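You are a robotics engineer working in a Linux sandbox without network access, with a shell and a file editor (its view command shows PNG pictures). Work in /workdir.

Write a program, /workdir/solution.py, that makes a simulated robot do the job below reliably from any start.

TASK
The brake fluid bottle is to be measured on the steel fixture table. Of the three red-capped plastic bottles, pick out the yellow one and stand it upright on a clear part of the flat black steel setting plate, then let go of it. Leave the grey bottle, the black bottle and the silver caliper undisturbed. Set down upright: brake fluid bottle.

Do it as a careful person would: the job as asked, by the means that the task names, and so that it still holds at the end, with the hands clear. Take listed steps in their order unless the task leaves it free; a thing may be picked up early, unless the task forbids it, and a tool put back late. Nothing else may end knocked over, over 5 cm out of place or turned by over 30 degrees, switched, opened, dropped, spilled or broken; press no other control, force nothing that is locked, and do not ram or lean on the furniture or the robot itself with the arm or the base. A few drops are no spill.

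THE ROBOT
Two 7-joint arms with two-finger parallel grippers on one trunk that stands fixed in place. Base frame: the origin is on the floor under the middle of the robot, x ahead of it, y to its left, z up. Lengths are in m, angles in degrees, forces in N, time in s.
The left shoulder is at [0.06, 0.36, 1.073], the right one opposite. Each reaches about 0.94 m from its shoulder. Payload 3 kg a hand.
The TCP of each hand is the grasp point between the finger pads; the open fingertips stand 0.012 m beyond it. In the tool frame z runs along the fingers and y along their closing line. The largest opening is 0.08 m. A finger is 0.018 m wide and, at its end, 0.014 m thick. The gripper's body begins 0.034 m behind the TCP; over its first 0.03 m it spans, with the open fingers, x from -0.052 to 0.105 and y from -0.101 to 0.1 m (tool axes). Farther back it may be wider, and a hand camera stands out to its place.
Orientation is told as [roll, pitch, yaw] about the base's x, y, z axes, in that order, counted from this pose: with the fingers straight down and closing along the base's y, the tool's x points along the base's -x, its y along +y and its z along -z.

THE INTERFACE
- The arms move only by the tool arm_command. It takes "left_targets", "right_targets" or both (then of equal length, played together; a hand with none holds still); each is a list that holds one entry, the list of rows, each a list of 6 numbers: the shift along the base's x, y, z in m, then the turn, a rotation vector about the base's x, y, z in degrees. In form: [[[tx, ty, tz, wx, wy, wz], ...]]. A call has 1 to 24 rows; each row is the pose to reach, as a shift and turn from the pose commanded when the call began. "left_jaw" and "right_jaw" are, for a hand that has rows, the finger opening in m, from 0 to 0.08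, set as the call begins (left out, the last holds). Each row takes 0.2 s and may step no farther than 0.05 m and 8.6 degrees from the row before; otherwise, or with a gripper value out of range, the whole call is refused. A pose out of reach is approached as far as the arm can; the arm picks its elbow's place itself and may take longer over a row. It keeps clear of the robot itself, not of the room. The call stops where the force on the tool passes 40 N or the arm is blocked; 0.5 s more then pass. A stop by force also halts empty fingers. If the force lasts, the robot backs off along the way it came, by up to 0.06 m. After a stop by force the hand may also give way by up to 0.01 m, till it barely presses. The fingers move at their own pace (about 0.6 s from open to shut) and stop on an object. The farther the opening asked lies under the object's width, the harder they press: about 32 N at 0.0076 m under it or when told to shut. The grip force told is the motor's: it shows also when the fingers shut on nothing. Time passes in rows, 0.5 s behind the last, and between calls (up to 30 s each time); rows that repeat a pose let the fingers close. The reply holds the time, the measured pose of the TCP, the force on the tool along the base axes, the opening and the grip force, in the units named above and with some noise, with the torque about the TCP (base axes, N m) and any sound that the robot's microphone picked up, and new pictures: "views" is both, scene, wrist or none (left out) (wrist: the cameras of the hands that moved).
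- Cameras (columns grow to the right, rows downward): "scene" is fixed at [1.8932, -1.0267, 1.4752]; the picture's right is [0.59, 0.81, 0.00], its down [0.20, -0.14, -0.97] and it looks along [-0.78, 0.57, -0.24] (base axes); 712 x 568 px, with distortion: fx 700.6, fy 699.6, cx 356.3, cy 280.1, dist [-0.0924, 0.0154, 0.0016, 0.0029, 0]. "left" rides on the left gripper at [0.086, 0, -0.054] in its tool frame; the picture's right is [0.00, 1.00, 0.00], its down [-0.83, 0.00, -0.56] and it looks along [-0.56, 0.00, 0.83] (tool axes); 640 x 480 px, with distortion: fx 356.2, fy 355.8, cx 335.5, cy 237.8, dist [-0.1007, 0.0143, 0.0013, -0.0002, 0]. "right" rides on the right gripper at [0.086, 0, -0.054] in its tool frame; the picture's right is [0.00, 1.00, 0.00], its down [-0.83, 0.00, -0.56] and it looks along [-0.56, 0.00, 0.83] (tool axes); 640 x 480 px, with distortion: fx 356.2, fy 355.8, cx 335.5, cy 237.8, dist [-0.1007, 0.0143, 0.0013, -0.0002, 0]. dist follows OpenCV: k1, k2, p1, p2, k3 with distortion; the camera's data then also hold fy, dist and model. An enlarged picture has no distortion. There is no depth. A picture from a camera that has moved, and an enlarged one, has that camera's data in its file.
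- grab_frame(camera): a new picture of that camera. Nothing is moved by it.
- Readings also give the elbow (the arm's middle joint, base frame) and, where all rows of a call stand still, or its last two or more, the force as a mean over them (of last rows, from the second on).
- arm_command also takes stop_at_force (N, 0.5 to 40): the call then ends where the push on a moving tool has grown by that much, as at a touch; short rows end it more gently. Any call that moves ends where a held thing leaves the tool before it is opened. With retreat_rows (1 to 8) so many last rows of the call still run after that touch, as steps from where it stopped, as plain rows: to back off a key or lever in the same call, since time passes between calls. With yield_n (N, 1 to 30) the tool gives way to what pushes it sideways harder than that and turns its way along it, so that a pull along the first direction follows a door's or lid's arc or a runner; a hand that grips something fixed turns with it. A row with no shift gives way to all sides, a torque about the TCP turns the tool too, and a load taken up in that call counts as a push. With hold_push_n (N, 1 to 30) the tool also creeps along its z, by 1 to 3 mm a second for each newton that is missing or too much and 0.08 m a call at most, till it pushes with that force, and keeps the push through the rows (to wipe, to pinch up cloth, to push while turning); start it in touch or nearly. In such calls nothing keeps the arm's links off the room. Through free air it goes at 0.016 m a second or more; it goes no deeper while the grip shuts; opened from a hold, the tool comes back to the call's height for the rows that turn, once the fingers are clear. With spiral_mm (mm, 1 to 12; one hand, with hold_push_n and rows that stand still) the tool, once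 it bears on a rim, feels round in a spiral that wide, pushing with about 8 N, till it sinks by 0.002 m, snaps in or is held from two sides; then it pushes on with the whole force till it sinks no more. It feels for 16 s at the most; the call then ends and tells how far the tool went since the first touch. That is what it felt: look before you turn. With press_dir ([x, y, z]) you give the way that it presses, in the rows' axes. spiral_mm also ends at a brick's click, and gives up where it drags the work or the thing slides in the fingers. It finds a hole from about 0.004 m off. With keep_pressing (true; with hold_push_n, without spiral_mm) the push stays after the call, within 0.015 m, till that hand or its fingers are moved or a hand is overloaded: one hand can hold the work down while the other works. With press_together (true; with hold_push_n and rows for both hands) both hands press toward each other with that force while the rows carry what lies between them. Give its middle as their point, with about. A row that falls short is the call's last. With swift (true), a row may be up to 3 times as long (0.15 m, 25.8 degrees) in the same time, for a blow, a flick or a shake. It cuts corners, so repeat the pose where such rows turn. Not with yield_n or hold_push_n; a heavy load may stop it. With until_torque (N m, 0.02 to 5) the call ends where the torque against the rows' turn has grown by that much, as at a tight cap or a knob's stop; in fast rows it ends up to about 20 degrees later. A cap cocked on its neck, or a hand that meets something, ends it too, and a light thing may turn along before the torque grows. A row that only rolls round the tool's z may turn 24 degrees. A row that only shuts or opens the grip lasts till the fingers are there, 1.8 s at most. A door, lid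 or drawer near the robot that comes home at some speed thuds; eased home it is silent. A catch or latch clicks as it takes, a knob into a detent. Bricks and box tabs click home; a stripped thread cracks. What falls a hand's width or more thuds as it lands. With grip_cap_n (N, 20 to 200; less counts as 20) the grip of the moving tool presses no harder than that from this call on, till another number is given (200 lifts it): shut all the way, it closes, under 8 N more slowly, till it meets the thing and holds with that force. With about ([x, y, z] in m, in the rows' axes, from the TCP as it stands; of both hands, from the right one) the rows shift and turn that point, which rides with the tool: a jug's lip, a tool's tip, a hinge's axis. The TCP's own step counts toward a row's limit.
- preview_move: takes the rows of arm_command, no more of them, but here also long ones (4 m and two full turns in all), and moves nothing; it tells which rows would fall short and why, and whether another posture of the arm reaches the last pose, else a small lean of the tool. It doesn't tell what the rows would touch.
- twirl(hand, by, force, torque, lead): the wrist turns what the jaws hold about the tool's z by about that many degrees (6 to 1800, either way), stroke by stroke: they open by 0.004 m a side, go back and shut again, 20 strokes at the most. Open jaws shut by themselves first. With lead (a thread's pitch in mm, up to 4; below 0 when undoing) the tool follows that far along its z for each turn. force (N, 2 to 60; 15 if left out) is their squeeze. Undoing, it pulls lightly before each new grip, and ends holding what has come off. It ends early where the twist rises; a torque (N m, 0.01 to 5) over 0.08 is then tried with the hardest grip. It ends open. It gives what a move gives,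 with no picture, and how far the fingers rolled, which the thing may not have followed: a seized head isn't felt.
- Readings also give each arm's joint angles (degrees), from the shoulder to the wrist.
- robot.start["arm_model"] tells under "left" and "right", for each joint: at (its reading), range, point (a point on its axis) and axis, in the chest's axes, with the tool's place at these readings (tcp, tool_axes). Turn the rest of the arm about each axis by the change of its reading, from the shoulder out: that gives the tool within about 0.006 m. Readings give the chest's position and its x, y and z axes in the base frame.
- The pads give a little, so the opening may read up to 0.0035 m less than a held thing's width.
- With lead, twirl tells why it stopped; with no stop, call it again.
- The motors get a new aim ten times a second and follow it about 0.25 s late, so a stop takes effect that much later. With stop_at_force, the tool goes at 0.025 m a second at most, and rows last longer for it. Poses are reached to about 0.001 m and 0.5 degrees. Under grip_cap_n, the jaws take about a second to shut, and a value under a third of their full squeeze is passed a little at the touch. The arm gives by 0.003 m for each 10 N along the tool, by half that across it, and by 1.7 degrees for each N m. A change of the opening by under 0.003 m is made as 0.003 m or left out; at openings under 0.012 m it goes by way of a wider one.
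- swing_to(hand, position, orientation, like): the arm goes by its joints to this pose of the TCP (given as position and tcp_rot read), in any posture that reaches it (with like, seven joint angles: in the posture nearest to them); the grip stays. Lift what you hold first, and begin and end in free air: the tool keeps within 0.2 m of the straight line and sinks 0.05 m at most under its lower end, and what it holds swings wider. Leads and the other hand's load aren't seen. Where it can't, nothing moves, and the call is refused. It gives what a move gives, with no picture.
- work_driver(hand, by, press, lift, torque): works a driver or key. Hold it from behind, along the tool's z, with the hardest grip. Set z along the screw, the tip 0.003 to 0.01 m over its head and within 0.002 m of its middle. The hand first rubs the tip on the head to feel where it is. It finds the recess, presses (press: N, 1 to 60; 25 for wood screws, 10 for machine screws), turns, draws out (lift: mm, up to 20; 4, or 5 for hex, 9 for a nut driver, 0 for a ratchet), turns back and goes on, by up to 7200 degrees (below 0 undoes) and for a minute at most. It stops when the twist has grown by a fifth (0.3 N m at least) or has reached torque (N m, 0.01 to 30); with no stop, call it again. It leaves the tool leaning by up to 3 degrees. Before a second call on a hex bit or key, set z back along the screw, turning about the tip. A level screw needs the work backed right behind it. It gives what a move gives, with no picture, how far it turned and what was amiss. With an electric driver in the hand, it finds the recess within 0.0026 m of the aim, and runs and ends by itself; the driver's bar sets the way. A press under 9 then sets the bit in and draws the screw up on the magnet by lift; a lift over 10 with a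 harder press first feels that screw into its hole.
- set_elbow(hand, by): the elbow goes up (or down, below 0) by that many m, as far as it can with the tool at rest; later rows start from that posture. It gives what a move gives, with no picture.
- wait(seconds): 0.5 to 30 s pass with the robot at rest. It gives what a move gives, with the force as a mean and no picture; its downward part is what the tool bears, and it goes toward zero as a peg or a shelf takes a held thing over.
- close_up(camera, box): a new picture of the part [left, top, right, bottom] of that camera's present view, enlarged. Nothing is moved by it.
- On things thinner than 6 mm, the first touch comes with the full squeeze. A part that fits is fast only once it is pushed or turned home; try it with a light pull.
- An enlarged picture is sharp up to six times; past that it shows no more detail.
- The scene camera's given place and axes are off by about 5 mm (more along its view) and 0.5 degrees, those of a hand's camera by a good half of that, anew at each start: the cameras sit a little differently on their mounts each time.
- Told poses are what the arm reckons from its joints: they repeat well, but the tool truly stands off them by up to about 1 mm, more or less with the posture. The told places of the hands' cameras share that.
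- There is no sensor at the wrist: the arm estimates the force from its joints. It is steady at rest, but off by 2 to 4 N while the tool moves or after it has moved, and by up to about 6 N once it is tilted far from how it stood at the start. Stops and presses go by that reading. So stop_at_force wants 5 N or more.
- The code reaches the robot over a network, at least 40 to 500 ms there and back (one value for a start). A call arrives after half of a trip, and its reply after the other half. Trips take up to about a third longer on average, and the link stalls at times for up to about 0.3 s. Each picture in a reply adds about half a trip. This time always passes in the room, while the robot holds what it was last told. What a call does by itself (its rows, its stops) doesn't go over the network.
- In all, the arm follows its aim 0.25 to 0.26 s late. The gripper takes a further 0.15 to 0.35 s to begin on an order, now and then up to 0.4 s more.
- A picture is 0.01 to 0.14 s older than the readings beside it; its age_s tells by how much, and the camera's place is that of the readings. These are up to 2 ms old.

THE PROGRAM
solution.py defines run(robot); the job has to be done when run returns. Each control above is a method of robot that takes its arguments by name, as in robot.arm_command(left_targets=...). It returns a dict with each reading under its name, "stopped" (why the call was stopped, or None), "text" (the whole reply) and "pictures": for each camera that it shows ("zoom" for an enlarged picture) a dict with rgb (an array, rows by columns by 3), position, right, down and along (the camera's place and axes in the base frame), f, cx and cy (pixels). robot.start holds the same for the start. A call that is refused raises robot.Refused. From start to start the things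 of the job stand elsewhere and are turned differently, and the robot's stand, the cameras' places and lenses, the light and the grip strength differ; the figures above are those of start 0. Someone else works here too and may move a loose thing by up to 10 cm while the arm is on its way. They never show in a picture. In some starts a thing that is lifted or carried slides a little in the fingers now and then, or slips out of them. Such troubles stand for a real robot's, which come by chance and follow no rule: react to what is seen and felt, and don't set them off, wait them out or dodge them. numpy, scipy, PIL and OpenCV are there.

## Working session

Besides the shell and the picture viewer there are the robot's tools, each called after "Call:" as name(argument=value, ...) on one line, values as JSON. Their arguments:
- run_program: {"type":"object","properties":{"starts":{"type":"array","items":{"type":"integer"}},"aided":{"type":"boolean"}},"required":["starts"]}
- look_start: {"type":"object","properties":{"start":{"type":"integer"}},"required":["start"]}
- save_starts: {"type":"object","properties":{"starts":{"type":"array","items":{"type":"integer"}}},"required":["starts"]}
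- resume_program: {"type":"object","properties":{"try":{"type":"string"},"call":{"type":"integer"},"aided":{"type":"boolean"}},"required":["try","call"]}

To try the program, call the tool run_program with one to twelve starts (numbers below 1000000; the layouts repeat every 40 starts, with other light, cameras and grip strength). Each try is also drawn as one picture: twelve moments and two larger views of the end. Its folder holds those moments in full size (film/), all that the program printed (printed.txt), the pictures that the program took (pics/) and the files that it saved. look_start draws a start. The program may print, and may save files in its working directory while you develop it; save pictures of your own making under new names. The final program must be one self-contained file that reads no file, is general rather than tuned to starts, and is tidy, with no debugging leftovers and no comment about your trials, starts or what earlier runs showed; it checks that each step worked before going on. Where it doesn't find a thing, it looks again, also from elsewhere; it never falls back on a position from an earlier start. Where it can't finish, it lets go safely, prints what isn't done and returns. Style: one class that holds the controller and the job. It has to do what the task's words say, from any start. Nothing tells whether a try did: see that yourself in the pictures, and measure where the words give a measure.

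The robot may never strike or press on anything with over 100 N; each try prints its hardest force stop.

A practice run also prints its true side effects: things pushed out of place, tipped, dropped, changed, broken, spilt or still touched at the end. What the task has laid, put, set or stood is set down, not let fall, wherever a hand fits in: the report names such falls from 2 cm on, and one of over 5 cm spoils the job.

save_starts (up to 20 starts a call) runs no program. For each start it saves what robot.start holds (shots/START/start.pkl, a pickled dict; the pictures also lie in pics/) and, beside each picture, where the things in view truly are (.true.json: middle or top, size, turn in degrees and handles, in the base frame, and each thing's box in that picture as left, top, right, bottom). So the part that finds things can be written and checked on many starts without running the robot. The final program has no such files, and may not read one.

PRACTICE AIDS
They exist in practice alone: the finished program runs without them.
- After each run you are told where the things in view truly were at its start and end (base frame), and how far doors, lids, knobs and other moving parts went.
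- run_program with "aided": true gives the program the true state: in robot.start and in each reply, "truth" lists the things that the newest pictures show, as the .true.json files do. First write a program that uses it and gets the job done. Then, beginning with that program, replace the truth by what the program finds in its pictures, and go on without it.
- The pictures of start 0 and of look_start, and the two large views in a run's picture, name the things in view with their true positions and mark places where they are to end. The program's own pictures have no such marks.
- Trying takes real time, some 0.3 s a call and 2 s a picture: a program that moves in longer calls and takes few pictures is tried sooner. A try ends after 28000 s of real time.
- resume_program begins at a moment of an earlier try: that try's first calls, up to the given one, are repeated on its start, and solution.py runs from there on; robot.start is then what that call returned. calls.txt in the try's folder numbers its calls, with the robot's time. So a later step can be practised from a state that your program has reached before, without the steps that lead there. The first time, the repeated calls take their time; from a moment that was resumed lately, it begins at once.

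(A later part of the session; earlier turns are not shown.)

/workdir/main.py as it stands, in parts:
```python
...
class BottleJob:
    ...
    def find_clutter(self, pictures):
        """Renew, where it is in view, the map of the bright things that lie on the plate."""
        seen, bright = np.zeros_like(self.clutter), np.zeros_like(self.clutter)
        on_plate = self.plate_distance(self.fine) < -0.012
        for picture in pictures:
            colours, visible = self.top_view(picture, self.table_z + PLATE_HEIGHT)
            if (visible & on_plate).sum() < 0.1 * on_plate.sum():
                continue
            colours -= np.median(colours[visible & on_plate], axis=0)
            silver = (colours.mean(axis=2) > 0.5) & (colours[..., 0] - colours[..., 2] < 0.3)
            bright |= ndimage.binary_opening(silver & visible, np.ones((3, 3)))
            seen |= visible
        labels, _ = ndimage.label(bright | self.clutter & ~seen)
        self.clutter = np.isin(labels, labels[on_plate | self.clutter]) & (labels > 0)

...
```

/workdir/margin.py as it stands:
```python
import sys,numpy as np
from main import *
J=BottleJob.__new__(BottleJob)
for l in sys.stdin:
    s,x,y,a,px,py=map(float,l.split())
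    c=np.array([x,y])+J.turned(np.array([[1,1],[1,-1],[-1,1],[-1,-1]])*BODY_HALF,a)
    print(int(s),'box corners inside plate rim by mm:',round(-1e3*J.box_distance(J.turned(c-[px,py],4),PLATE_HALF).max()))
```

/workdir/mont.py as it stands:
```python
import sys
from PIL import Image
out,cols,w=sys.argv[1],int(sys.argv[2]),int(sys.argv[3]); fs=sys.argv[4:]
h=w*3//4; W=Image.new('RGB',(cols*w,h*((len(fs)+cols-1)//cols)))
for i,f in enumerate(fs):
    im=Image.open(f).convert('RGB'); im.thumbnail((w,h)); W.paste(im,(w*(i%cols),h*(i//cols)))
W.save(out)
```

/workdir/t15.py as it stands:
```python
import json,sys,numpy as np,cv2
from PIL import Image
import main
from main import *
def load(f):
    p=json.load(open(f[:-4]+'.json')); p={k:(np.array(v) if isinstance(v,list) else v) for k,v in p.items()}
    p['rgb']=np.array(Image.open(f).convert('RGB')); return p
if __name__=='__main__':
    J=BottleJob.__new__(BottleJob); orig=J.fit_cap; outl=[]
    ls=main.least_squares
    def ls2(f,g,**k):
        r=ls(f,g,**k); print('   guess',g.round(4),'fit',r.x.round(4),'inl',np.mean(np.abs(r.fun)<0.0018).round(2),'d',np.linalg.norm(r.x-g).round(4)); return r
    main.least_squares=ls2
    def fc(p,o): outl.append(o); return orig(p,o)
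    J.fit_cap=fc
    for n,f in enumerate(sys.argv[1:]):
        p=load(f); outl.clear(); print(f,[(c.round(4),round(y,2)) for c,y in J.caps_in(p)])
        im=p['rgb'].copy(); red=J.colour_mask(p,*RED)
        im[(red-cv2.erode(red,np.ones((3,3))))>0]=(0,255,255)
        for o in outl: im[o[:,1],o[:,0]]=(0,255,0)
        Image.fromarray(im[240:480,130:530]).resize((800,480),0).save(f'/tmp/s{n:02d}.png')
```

View /workdir/m.png

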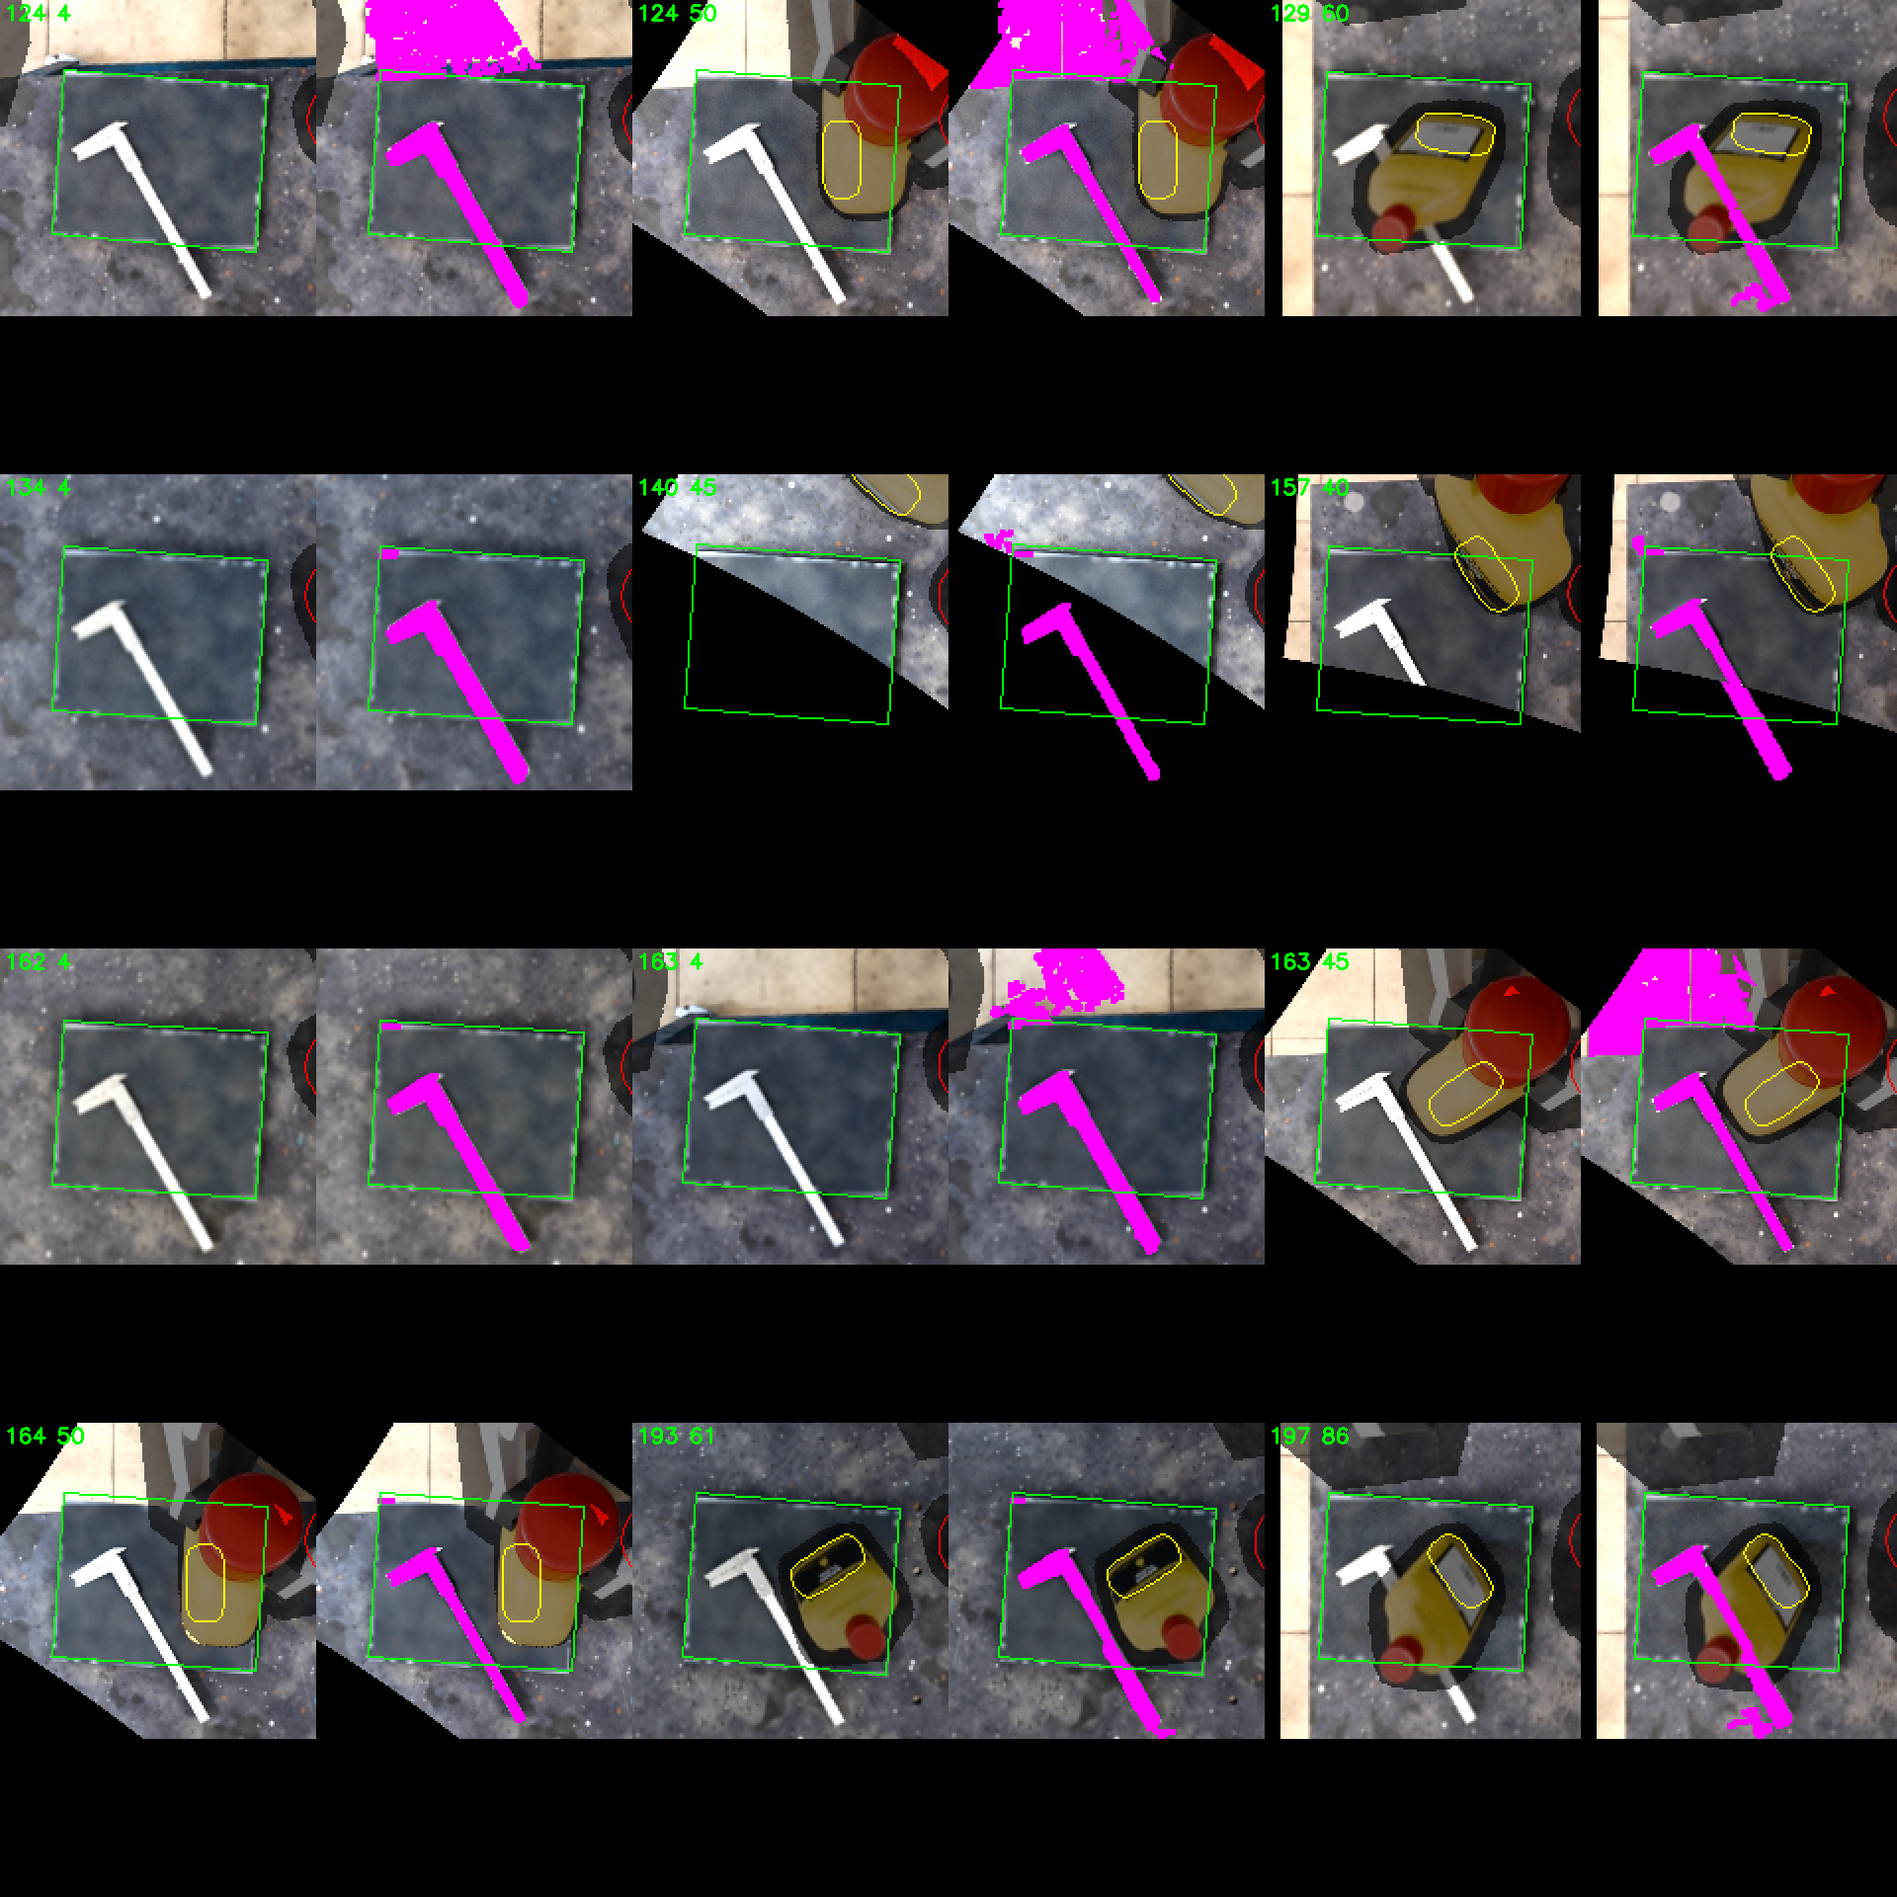

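```bash
cd /workdir && sed -i 's/on_plate = self.plate_distance(self.fine) < -0.012$/on_plate = self.plate_distance(self.fine) < -0.02  # inside its worn, bright rim/' main.py && grep -n "worn" main.py && python t26.py 'runs/02[0-5]_*' 2>&1 | awk '/old/{n=$1} /new/{ if ($0 !~ /\[\]/) print n, $0}' | cut -c1-200; awk '{ if (length>m) m=length } END {print m}' main.py
```

```text
427:        on_plate = self.plate_distance(self.fine) < -0.02  # inside its worn, bright rim
129     new [(50, 'c', 0, 5), (60, 's', 77, 0)]
158     new [(77, 'c', 0, 4)]
143     new [(35, 'c', 0, 3), (40, 'c', 0, 4), (45, 'c', 0, 2)]
161     new [(129, 'c', 0, 9), (133, 'c', 0, 11), (138, 'c', 0, 13)]
165     new [(30, 'c', 0, 8)]
167     new [(30, 'c', 0, 2), (35, 'c', 0, 4), (40, 'c', 0, 23), (51, 's', 0, 7)]
169     new [(77, 'c', 0, 2), (82, 'c', 0, 7), (92, 's', 0, 5)]
191     new [(50, 'c', 0, 2)]
193     new [(61, 's', 25, 0)]
199     new [(76, 'c', 0, 2)]
115
```

```bash
cd /workdir && cp main.py main_v16.py && cp main.py solution.py && python -c "import solution"
```

```text
(no output)
```

Call:
run_program(starts=[170,171,172,173,174,175,176,177,178,179])

```text
start 170: the program ran to its end; ended at 74 s after 37 calls; force stops 0; side effects: none; picture: runs/026_start170/film.png
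truly, at the start (base frame, m): brake fluid bottle middle [0.792, 0.092, 1.011], turned 15.0 degrees; steel setting plate middle [0.689, -0.323, 0.909], turned -4.0 degrees; lid middle [0.622, 0.1, 1.115], turned 0.0 degrees; lid middle [0.622, -0.04, 1.115], turned 0.0 degrees; motor oil bottle middle [0.622, 0.1, 1.011], turned 0.0 degrees; motor oil bottle middle [0.622, -0.04, 1.011], turned 0.0 degrees; lid middle [0.792, 0.092, 1.115], turned 15.0 degrees; caliper slide middle [0.673, -0.389, 0.923], slid to 0.0 (shut 0.0, open 0.14); vernier caliper middle [0.775, -0.342, 0.92], turned 29.0 degrees
truly, at the end (base frame, m): brake fluid bottle middle [0.679, -0.252, 1.029], turned -6.0 degrees; steel setting plate middle [0.689, -0.323, 0.909], turned -4.0 degrees
truly, parts that move: caliper slide slides from 0 (shut) to 140 (open) mm: 0 at the start, 0 to 0 on the way, 0 at the end
Done: the brake fluid bottle stands upright on a clear part of the plate.

start 171: the program ran to its end; ended at 87 s after 45 calls; force stops 0; side effects: none; picture: runs/026_start171/film.png
truly, at the start (base frame, m): brake fluid bottle middle [0.791, 0.298, 1.011], turned -146.0 degrees; steel setting plate middle [0.767, -0.271, 0.909], turned -4.0 degrees; lid middle [0.7, 0.152, 1.115], turned 0.0 degrees; lid middle [0.7, 0.012, 1.115], turned 0.0 degrees; motor oil bottle middle [0.7, 0.012, 1.011], turned 0.0 degrees; motor oil bottle middle [0.7, 0.152, 1.011], turned 0.0 degrees; lid middle [0.791, 0.298, 1.115], turned -146.0 degrees; caliper slide middle [0.751, -0.337, 0.923], slid to 0.0 (shut 0.0, open 0.14); vernier caliper middle [0.853, -0.29, 0.92], turned 29.0 degrees
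truly, at the end (base frame, m): brake fluid bottle middle [0.747, -0.187, 1.029], turned 177.0 degrees; steel setting plate middle [0.767, -0.271, 0.909], turned -4.0 degrees
truly, parts that move: caliper slide slides from 0 (shut) to 140 (open) mm: 0 at the start, 0 to 0 on the way, 0 at the end; fixture power switch turns from 0 (shut) to 90 (open) degrees: 0 at the start, 0 to 0 on the way, 0 at the end
Done: the brake fluid bottle stands upright on a clear part of the plate.

start 172: the program ran to its end; ended at 98 s after 45 calls; force stops 0; side effects: none; picture: runs/026_start172/film.png
truly, at the start (base frame, m): brake fluid bottle middle [0.658, 0.389, 1.011], turned -147.0 degrees; steel setting plate middle [0.602, -0.273, 0.909], turned -4.0 degrees; lid middle [0.534, 0.15, 1.115], turned 0.0 degrees; lid middle [0.534, 0.01, 1.115], turned 0.0 degrees; lid middle [0.658, 0.389, 1.115], turned -147.0 degrees; motor oil bottle middle [0.534, 0.15, 1.011], turned 0.0 degrees; motor oil bottle middle [0.534, 0.01, 1.011], turned 0.0 degrees; vernier caliper middle [0.688, -0.292, 0.92], turned 29.0 degrees; caliper slide middle [0.586, -0.339, 0.923], slid to 0.0 (shut 0.0, open 0.14)
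truly, at the end (base frame, m): brake fluid bottle middle [0.59, -0.199, 1.029], turned 167.0 degrees; steel setting plate middle [0.602, -0.273, 0.909], turned -4.0 degrees
truly, parts that move: caliper slide slides from 0 (shut) to 140 (open) mm: 0 at the start, 0 to 0 on the way, 0 at the end
Done: the brake fluid bottle stands upright on a clear part of the plate.

start 173: the program ran to its end; ended at 107 s after 45 calls; force stops 0; side effects: none; picture: runs/026_start173/film.png
truly, at the start (base frame, m): brake fluid bottle middle [0.786, 0.112, 1.011], turned 90.0 degrees; steel setting plate middle [0.767, -0.481, 0.909], turned -4.0 degrees; lid middle [0.7, -0.198, 1.115], turned 0.0 degrees; motor oil bottle middle [0.7, -0.198, 1.011], turned 0.0 degrees; lid middle [0.7, -0.058, 1.115], turned 0.0 degrees; motor oil bottle middle [0.7, -0.058, 1.011], turned 0.0 degrees
truly, at the end (base frame, m): brake fluid bottle middle [0.742, -0.427, 1.029], turned 49.0 degrees; steel setting plate middle [0.767, -0.481, 0.909], turned -4.0 degrees
truly, parts that move: caliper slide slides from 0 (shut) to 140 (open) mm: 0 at the start, 0 to 0 on the way, 0 at the end
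Done: the brake fluid bottle stands upright on a clear part of the plate.

start 174: the program ran to its end; ended at 158 s after 78 calls; force stops 0; side effects: none; picture: runs/026_start174/film.png
truly, at the start (base frame, m): brake fluid bottle middle [0.706, 0.43, 1.011], turned -85.0 degrees; steel setting plate middle [0.858, -0.323, 0.909], turned -4.0 degrees; lid middle [0.79, -0.04, 1.115], turned 0.0 degrees; lid middle [0.706, 0.43, 1.115], turned -86.0 degrees; motor oil bottle middle [0.79, -0.04, 1.011], turned 0.0 degrees; lid middle [0.79, 0.1, 1.115], turned 0.0 degrees; motor oil bottle middle [0.79, 0.1, 1.011], turned 0.0 degrees; caliper slide middle [0.842, -0.389, 0.923], slid to 0.0 (shut 0.0, open 0.14); vernier caliper middle [0.944, -0.342, 0.92], turned 29.0 degrees
truly, at the end (base frame, m): brake fluid bottle middle [0.848, -0.269, 1.029], turned -155.0 degrees; steel setting plate middle [0.858, -0.323, 0.909], turned -4.0 degrees
truly, parts that move: caliper slide slides from 0 (shut) to 140 (open) mm: 0 at the start, 0 to 0 on the way, 0 at the end
Done: the brake fluid bottle stands upright on a clear part of the plate.

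start 175: the program ran to its end; ended at 106 s after 49 calls; force stops 0; side effects: none; picture: runs/026_start175/film.png
truly, at the start (base frame, m): brake fluid bottle middle [0.682, 0.567, 1.011], turned -142.0 degrees; steel setting plate middle [0.817, -0.146, 0.909], turned -4.0 degrees; lid middle [0.75, 0.277, 1.115], turned 0.0 degrees; lid middle [0.75, 0.137, 1.115], turned 0.0 degrees; lid middle [0.682, 0.567, 1.115], turned -142.0 degrees; motor oil bottle middle [0.75, 0.277, 1.011], turned 0.0 degrees; motor oil bottle middle [0.75, 0.137, 1.011], turned 0.0 degrees; caliper slide middle [0.801, -0.212, 0.923], slid to 0.0 (shut 0.0, open 0.14)
truly, at the end (base frame, m): brake fluid bottle middle [0.802, -0.067, 1.029], turned 166.0 degrees; steel setting plate middle [0.817, -0.146, 0.909], turned -4.0 degrees
truly, parts that move: caliper slide slides from 0 (shut) to 140 (open) mm: 0 at the start, 0 to 0 on the way, 0 at the end
Done: the brake fluid bottle stands upright on a clear part of the plate.

start 176: the program ran to its end; ended at 106 s after 49 calls; force stops 0; side effects: none; picture: runs/026_start176/film.png
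truly, at the start (base frame, m): brake fluid bottle middle [0.636, 0.458, 1.011], turned 62.0 degrees; steel setting plate middle [0.657, -0.323, 0.909], turned -4.0 degrees; lid middle [0.59, -0.04, 1.115], turned 0.0 degrees; lid middle [0.59, 0.1, 1.115], turned 0.0 degrees; motor oil bottle middle [0.59, -0.04, 1.011], turned 0.0 degrees; motor oil bottle middle [0.59, 0.1, 1.011], turned 0.0 degrees; lid middle [0.636, 0.458, 1.115], turned 62.0 degrees; vernier caliper middle [0.743, -0.342, 0.92], turned 29.0 degrees; caliper slide middle [0.641, -0.389, 0.923], slid to 0.0 (shut 0.0, open 0.14)
truly, at the end (base frame, m): brake fluid bottle middle [0.651, -0.254, 1.029], turned 5.0 degrees; steel setting plate middle [0.657, -0.323, 0.909], turned -4.0 degrees
truly, parts that move: caliper slide slides from 0 (shut) to 140 (open) mm: 0 at the start, 0 to 0 on the way, 0 at the end
Done: the brake fluid bottle stands upright on a clear part of the plate.

start 177: the program ran to its end; ended at 97 s after 41 calls; force stops 0; side effects: none; picture: runs/026_start177/film.png
truly, at the start (base frame, m): brake fluid bottle middle [0.809, 0.294, 1.011], turned 135.0 degrees; steel setting plate middle [0.717, -0.244, 0.909], turned -4.0 degrees; lid middle [0.65, 0.179, 1.115], turned 0.0 degrees; lid middle [0.809, 0.294, 1.115], turned 135.0 degrees; motor oil bottle middle [0.65, 0.179, 1.011], turned 0.0 degrees; lid middle [0.65, 0.039, 1.115], turned 0.0 degrees; motor oil bottle middle [0.65, 0.039, 1.011], turned 0.0 degrees; caliper slide middle [0.701, -0.31, 0.923], slid to 0.0 (shut 0.0, open 0.14); vernier caliper middle [0.803, -0.263, 0.92], turned 29.0 degrees
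truly, at the end (base frame, m): brake fluid bottle middle [0.67, -0.189, 1.029], turned 95.0 degrees; steel setting plate middle [0.717, -0.244, 0.909], turned -4.0 degrees
truly, parts that move: caliper slide slides from 0 (shut) to 140 (open) mm: 0 at the start, 0 to 0 on the way, 0 at the end; fixture power switch turns from 0 (shut) to 90 (open) degrees: 0 at the start, 0 to 0 on the way, 0 at the end; fixture test button slides from 0 (shut) to 5 (open) mm: -0 at the start, -0 to -0 on the way, -0 at the end
Done: the brake fluid bottle stands upright on a clear part of the plate.

start 178: the program ran to its end; ended at 86 s after 41 calls; force stops 0; side effects: none; picture: runs/026_start178/film.png
truly, at the start (base frame, m): brake fluid bottle middle [0.618, 0.074, 1.011], turned 73.0 degrees; steel setting plate middle [0.808, -0.373, 0.909], turned -4.0 degrees; lid middle [0.618, 0.074, 1.115], turned 73.0 degrees; lid middle [0.741, 0.05, 1.115], turned 0.0 degrees; motor oil bottle middle [0.741, 0.05, 1.011], turned 0.0 degrees; lid middle [0.741, -0.09, 1.115], turned 0.0 degrees; motor oil bottle middle [0.741, -0.09, 1.011], turned 0.0 degrees; caliper slide middle [0.792, -0.439, 0.923], slid to 0.0 (shut 0.0, open 0.14)
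truly, at the end (base frame, m): brake fluid bottle middle [0.794, -0.319, 1.029], turned 44.0 degrees; steel setting plate middle [0.808, -0.373, 0.909], turned -4.0 degrees
truly, parts that move: caliper slide slides from 0 (shut) to 140 (open) mm: 0 at the start, 0 to 0 on the way, 0 at the end
Done: the brake fluid bottle stands upright on a clear part of the plate.

start 179: the program ran to its end; ended at 184 s after 99 calls; force stops 0; side effects: none; picture: runs/026_start179/film.png
truly, at the start (base frame, m): brake fluid bottle middle [0.81, 0.168, 1.011], turned -119.0 degrees; steel setting plate middle [0.817, -0.52, 0.909], turned -4.0 degrees; lid middle [0.75, -0.238, 1.115], turned 0.0 degrees; motor oil bottle middle [0.75, -0.238, 1.011], turned 0.0 degrees; lid middle [0.75, -0.098, 1.115], turned 0.0 degrees; motor oil bottle middle [0.75, -0.098, 1.011], turned 0.0 degrees
truly, at the end (base frame, m): brake fluid bottle middle [0.807, -0.439, 1.029], turned -168.0 degrees; steel setting plate middle [0.817, -0.52, 0.909], turned -4.0 degrees
truly, parts that move: caliper slide slides from 0 (shut) to 140 (open) mm: 0 at the start, 0 to 0 on the way, 0 at the end
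The bottle has slid in the fingers; it is set down at the next safe place.
Done: the brake fluid bottle stands upright on a clear part of the plate.
```

```bash
cd /workdir && python margin.py <<'E'
170 0.679 -0.252 -6 0.689 -0.323
171 0.747 -0.187 177 0.767 -0.271
172 0.59 -0.199 167 0.602 -0.273
173 0.742 -0.427 49 0.767 -0.481
174 0.848 -0.269 -155 0.858 -0.323
175 0.802 -0.067 166 0.817 -0.146
176 0.651 -0.254 5 0.657 -0.323
177 0.67 -0.189 95 0.717 -0.244
178 0.794 -0.319 44 0.808 -0.373
179 0.807 -0.439 -168 0.817 -0.52
E
```

```text
170 box corners inside plate rim by mm: 51
171 box corners inside plate rim by mm: 40
172 box corners inside plate rim by mm: 44
173 box corners inside plate rim by mm: 38
174 box corners inside plate rim by mm: 46
175 box corners inside plate rim by mm: 39
176 box corners inside plate rim by mm: 49
177 box corners inside plate rim by mm: 36
178 box corners inside plate rim by mm: 39
179 box corners inside plate rim by mm: 31
```

Call:
run_program(starts=[180,181,182,183,184,185,186,187,188,189])

```text
start 180: the program ran to its end; ended at 157 s after 78 calls; force stops 0; side effects: none; picture: runs/027_start180/film.png
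truly, at the start (base frame, m): brake fluid bottle middle [0.836, 0.487, 1.011], turned -84.0 degrees; steel setting plate middle [0.919, -0.273, 0.909], turned -4.0 degrees; lid middle [0.852, 0.15, 1.115], turned 0.0 degrees; lid middle [0.836, 0.487, 1.115], turned -84.0 degrees; motor oil bottle middle [0.852, 0.15, 1.011], turned 0.0 degrees; lid middle [0.852, 0.01, 1.115], turned 0.0 degrees
truly, at the end (base frame, m): brake fluid bottle middle [0.914, -0.216, 1.029], turned -143.0 degrees; steel setting plate middle [0.919, -0.273, 0.909], turned -4.0 degrees
truly, parts that move: fixture test button slides from 0 (shut) to 5 (open) mm: -0 at the start, -0 to -0 on the way, -0 at the end; fixture power switch turns from 0 (shut) to 90 (open) degrees: 0 at the start, 0 to 0 on the way, 0 at the end; caliper slide slides from 0 (shut) to 140 (open) mm: 0 at the start, 0 to 0 on the way, 0 at the end
Done: the brake fluid bottle stands upright on a clear part of the plate.

start 181: the program ran to its end; ended at 91 s after 45 calls; force stops 0; side effects: none; picture: runs/027_start181/film.png
truly, at the start (base frame, m): brake fluid bottle middle [0.58, 0.311, 1.011], turned 132.0 degrees; steel setting plate middle [0.767, -0.242, 0.909], turned -4.0 degrees; lid middle [0.58, 0.311, 1.115], turned 131.0 degrees; lid middle [0.7, 0.181, 1.115], turned 0.0 degrees; motor oil bottle middle [0.7, 0.181, 1.011], turned 0.0 degrees; lid middle [0.7, 0.041, 1.115], turned 0.0 degrees; motor oil bottle middle [0.7, 0.041, 1.011], turned 0.0 degrees; caliper slide middle [0.751, -0.308, 0.923], slid to 0.0 (shut 0.0, open 0.14); vernier caliper middle [0.853, -0.261, 0.92], turned 29.0 degrees
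truly, at the end (base frame, m): brake fluid bottle middle [0.718, -0.179, 1.029], turned 97.0 degrees; steel setting plate middle [0.767, -0.242, 0.909], turned -4.0 degrees
truly, parts that move: caliper slide slides from 0 (shut) to 140 (open) mm: 0 at the start, 0 to 0 on the way, 0 at the end
Done: the brake fluid bottle stands upright on a clear part of the plate.

start 182: the program ran to its end; ended at 119 s after 49 calls; force stops 0; side effects: none; picture: runs/027_start182/film.png
truly, at the start (base frame, m): brake fluid bottle middle [0.493, 0.353, 1.011], turned -178.0 degrees; steel setting plate middle [0.658, -0.273, 0.909], turned -4.0 degrees; lid middle [0.493, 0.353, 1.115], turned -178.0 degrees; lid middle [0.591, 0.15, 1.115], turned 0.0 degrees; lid middle [0.591, 0.01, 1.115], turned 0.0 degrees; motor oil bottle middle [0.591, 0.15, 1.011], turned 0.0 degrees; motor oil bottle middle [0.591, 0.01, 1.011], turned 0.0 degrees; caliper slide middle [0.642, -0.339, 0.923], slid to 0.0 (shut 0.0, open 0.14); vernier caliper middle [0.744, -0.292, 0.92], turned 29.0 degrees
truly, at the end (base frame, m): brake fluid bottle middle [0.632, -0.212, 1.029], turned 143.0 degrees; steel setting plate middle [0.658, -0.273, 0.909], turned -4.0 degrees
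truly, parts that move: caliper slide slides from 0 (shut) to 140 (open) mm: 0 at the start, 0 to 0 on the way, 0 at the end
Done: the brake fluid bottle stands upright on a clear part of the plate.

start 183: the program ran to its end; ended at 94 s after 45 calls; force stops 0; side effects: none; picture: runs/027_start183/film.png
truly, at the start (base frame, m): brake fluid bottle middle [0.732, 0.172, 1.011], turned -38.0 degrees; steel setting plate middle [0.767, -0.469, 0.909], turned -4.0 degrees; lid middle [0.732, 0.172, 1.115], turned -38.0 degrees; lid middle [0.7, -0.047, 1.115], turned 0.0 degrees; motor oil bottle middle [0.7, -0.047, 1.011], turned 0.0 degrees; lid middle [0.7, -0.187, 1.115], turned 0.0 degrees; motor oil bottle middle [0.7, -0.187, 1.011], turned 0.0 degrees
truly, at the end (base frame, m): brake fluid bottle middle [0.722, -0.408, 1.029], turned -80.0 degrees; steel setting plate middle [0.767, -0.469, 0.909], turned -4.0 degrees
truly, parts that move: caliper slide slides from 0 (shut) to 140 (open) mm: 0 at the start, 0 to 0 on the way, 0 at the end
Done: the brake fluid bottle stands upright on a clear part of the plate.

start 184: the program ran to its end; ended at 109 s after 49 calls; force stops 0; side effects: none; picture: runs/027_start184/film.png
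truly, at the start (base frame, m): brake fluid bottle middle [0.625, 0.392, 1.011], turned -137.0 degrees; steel setting plate middle [0.767, -0.206, 0.909], turned -4.0 degrees; lid middle [0.625, 0.392, 1.115], turned -137.0 degrees; lid middle [0.7, 0.077, 1.115], turned 0.0 degrees; lid middle [0.7, 0.217, 1.115], turned 0.0 degrees; motor oil bottle middle [0.7, 0.077, 1.011], turned 0.0 degrees; motor oil bottle middle [0.7, 0.217, 1.011], turned 0.0 degrees; caliper slide middle [0.751, -0.272, 0.923], slid to 0.0 (shut 0.0, open 0.14); vernier caliper middle [0.853, -0.225, 0.92], turned 29.0 degrees
truly, at the end (base frame, m): brake fluid bottle middle [0.747, -0.139, 1.029], turned 179.0 degrees; steel setting plate middle [0.767, -0.206, 0.909], turned -4.0 degrees
truly, parts that move: caliper slide slides from 0 (shut) to 140 (open) mm: 0 at the start, 0 to 0 on the way, 0 at the end; fixture power switch turns from 0 (shut) to 90 (open) degrees: 0 at the start, 0 to 0 on the way, 0 at the end; fixture test button slides from 0 (shut) to 5 (open) mm: -0 at the start, -0 to -0 on the way, -0 at the end
Done: the brake fluid bottle stands upright on a clear part of the plate.

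start 185: the program ran to its end; ended at 121 s after 53 calls; force stops 0; side effects: none; picture: runs/027_start185/film.png
truly, at the start (base frame, m): brake fluid bottle middle [0.502, 0.107, 1.011], turned 8.0 degrees; steel setting plate middle [0.717, -0.407, 0.909], turned -4.0 degrees; lid middle [0.502, 0.107, 1.115], turned 8.0 degrees; lid middle [0.65, 0.016, 1.115], turned 0.0 degrees; motor oil bottle middle [0.65, 0.016, 1.011], turned 0.0 degrees; lid middle [0.65, -0.124, 1.115], turned 0.0 degrees; caliper slide middle [0.701, -0.473, 0.923], slid to 0.0 (shut 0.0, open 0.14); vernier caliper middle [0.803, -0.426, 0.92], turned 29.0 degrees; motor oil bottle middle [0.65, -0.124, 1.011], turned 0.0 degrees
truly, at the end (base frame, m): brake fluid bottle middle [0.696, -0.34, 1.029], turned -32.0 degrees; steel setting plate middle [0.717, -0.407, 0.909], turned -4.0 degrees
truly, parts that move: caliper slide slides from 0 (shut) to 140 (open) mm: 0 at the start, 0 to 0 on the way, 0 at the end
Done: the brake fluid bottle stands upright on a clear part of the plate.

start 186: the program ran to its end; ended at 107 s after 62 calls; force stops 0; side effects: none; picture: runs/027_start186/film.png
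truly, at the start (base frame, m): brake fluid bottle middle [0.737, 0.065, 1.011], turned 126.0 degrees; steel setting plate middle [0.613, -0.373, 0.909], turned -4.0 degrees; lid middle [0.546, 0.05, 1.115], turned 0.0 degrees; lid middle [0.546, -0.09, 1.115], turned 0.0 degrees; lid middle [0.737, 0.065, 1.115], turned 125.0 degrees; motor oil bottle middle [0.546, 0.05, 1.011], turned 0.0 degrees; motor oil bottle middle [0.546, -0.09, 1.011], turned 0.0 degrees; caliper slide middle [0.597, -0.439, 0.923], slid to 0.0 (shut 0.0, open 0.14); vernier caliper middle [0.699, -0.392, 0.92], turned 29.0 degrees
truly, at the end (base frame, m): brake fluid bottle middle [0.567, -0.31, 1.029], turned 101.0 degrees; steel setting plate middle [0.613, -0.373, 0.909], turned -4.0 degrees; lid middle [0.567, -0.31, 1.133], turned 101.0 degrees
truly, parts that move: caliper slide slides from 0 (shut) to 140 (open) mm: 0 at the start, 0 to 0 on the way, 0 at the end
The bottle has slid in the fingers; it is set down at the next safe place.
Done: the brake fluid bottle stands upright on a clear part of the plate.

start 187: the program ran to its end; ended at 130 s after 70 calls; force stops 0; side effects: none; picture: runs/027_start187/film.png
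truly, at the start (base frame, m): brake fluid bottle middle [0.895, 0.238, 1.011], turned -20.0 degrees; steel setting plate middle [0.717, -0.36, 0.909], turned -4.0 degrees; lid middle [0.65, 0.063, 1.115], turned 0.0 degrees; lid middle [0.895, 0.238, 1.115], turned -20.0 degrees; lid middle [0.65, -0.077, 1.115], turned 0.0 degrees; motor oil bottle middle [0.65, 0.063, 1.011], turned 0.0 degrees; motor oil bottle middle [0.65, -0.077, 1.011], turned 0.0 degrees; caliper slide middle [0.701, -0.426, 0.923], slid to 0.0 (shut 0.0, open 0.14); vernier caliper middle [0.803, -0.379, 0.92], turned 29.0 degrees
truly, at the end (base frame, m): brake fluid bottle middle [0.7, -0.307, 1.029], turned -55.0 degrees; steel setting plate middle [0.717, -0.36, 0.909], turned -4.0 degrees
truly, parts that move: caliper slide slides from 0 (shut) to 140 (open) mm: 0 at the start, 0 to 0 on the way, 0 at the end; fixture power switch turns from 0 (shut) to 90 (open) degrees: 0 at the start, 0 to 0 on the way, 0 at the end; arbor press lever turns from 0 (shut) to 85 (open) degrees: -0 at the start, -0 to -0 on the way, -0 at the end; fixture test button slides from 0 (shut) to 5 (open) mm: -0 at the start, -0 to -0 on the way, -0 at the end; arbor press ram slides from 0 (shut) to 42 (open) mm: -0 at the start, -0 to -0 on the way, -0 at the end
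Done: the brake fluid bottle stands upright on a clear part of the plate.

start 188: the program ran to its end; ended at 148 s after 78 calls; force stops 0; side effects: none; picture: runs/027_start188/film.png
truly, at the start (base frame, m): brake fluid bottle middle [0.831, 0.337, 1.011], turned -34.0 degrees; steel setting plate middle [0.817, -0.423, 0.909], turned -4.0 degrees; lid middle [0.831, 0.337, 1.115], turned -34.0 degrees; lid middle [0.75, -0.14, 1.115], turned 0.0 degrees; lid middle [0.75, 0.0, 1.115], turned 0.0 degrees; motor oil bottle middle [0.75, 0.0, 1.011], turned 0.0 degrees; motor oil bottle middle [0.75, -0.14, 1.011], turned 0.0 degrees
truly, at the end (base frame, m): brake fluid bottle middle [0.771, -0.369, 1.029], turned -97.0 degrees; steel setting plate middle [0.817, -0.423, 0.909], turned -4.0 degrees
truly, parts that move: caliper slide slides from 0 (shut) to 140 (open) mm: 0 at the start, 0 to 0 on the way, 0 at the end
Done: the brake fluid bottle stands upright on a clear part of the plate.

start 189: the program ran to its end; ended at 207 s after 116 calls; force stops 0; side effects: none; picture: runs/027_start189/film.png
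truly, at the start (base frame, m): brake fluid bottle middle [0.565, 0.359, 1.011], turned 120.0 degrees; steel setting plate middle [0.717, -0.238, 0.909], turned -4.0 degrees; lid middle [0.565, 0.359, 1.115], turned 120.0 degrees; lid middle [0.65, 0.184, 1.115], turned 0.0 degrees; motor oil bottle middle [0.65, 0.184, 1.011], turned 0.0 degrees; lid middle [0.65, 0.044, 1.115], turned 0.0 degrees; motor oil bottle middle [0.65, 0.044, 1.011], turned 0.0 degrees; caliper slide middle [0.701, -0.304, 0.923], slid to 0.0 (shut 0.0, open 0.14); vernier caliper middle [0.803, -0.257, 0.92], turned 29.0 degrees
truly, at the end (base frame, m): brake fluid bottle middle [0.69, -0.19, 1.029], turned 59.0 degrees; steel setting plate middle [0.717, -0.238, 0.909], turned -4.0 degrees
truly, parts that move: caliper slide slides from 0 (shut) to 140 (open) mm: 0 at the start, 0 to 0 on the way, 0 at the end
The bottle has slid in the fingers; it is set down at the next safe place.
The bottle has slid in the fingers; it is set down at the next safe place.
The bottle has slid in the fingers; it is set down at the next safe place.
Done: the brake fluid bottle stands upright on a clear part of the plate.
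```

```bash
cd /workdir && python margin.py <<'E'
180 0.914 -0.216 -143 0.919 -0.273
181 0.718 -0.179 97 0.767 -0.242
182 0.632 -0.212 143 0.658 -0.273
183 0.722 -0.408 -80 0.767 -0.469
184 0.747 -0.139 179 0.767 -0.206
185 0.696 -0.34 -32 0.717 -0.407
186 0.567 -0.31 101 0.613 -0.373
187 0.7 -0.307 -55 0.717 -0.36
188 0.771 -0.369 -97 0.817 -0.423
189 0.69 -0.19 59 0.717 -0.238
E
python mont.py m.png 5 380 $(for d in runs/02[67]_*; do ls $d/pics/*_right.png | tail -1; done)
```

```text
180 box corners inside plate rim by mm: 38
181 box corners inside plate rim by mm: 32
182 box corners inside plate rim by mm: 30
183 box corners inside plate rim by mm: 34
184 box corners inside plate rim by mm: 40
185 box corners inside plate rim by mm: 34
186 box corners inside plate rim by mm: 31
187 box corners inside plate rim by mm: 40
188 box corners inside plate rim by mm: 43
189 box corners inside plate rim by mm: 42
```

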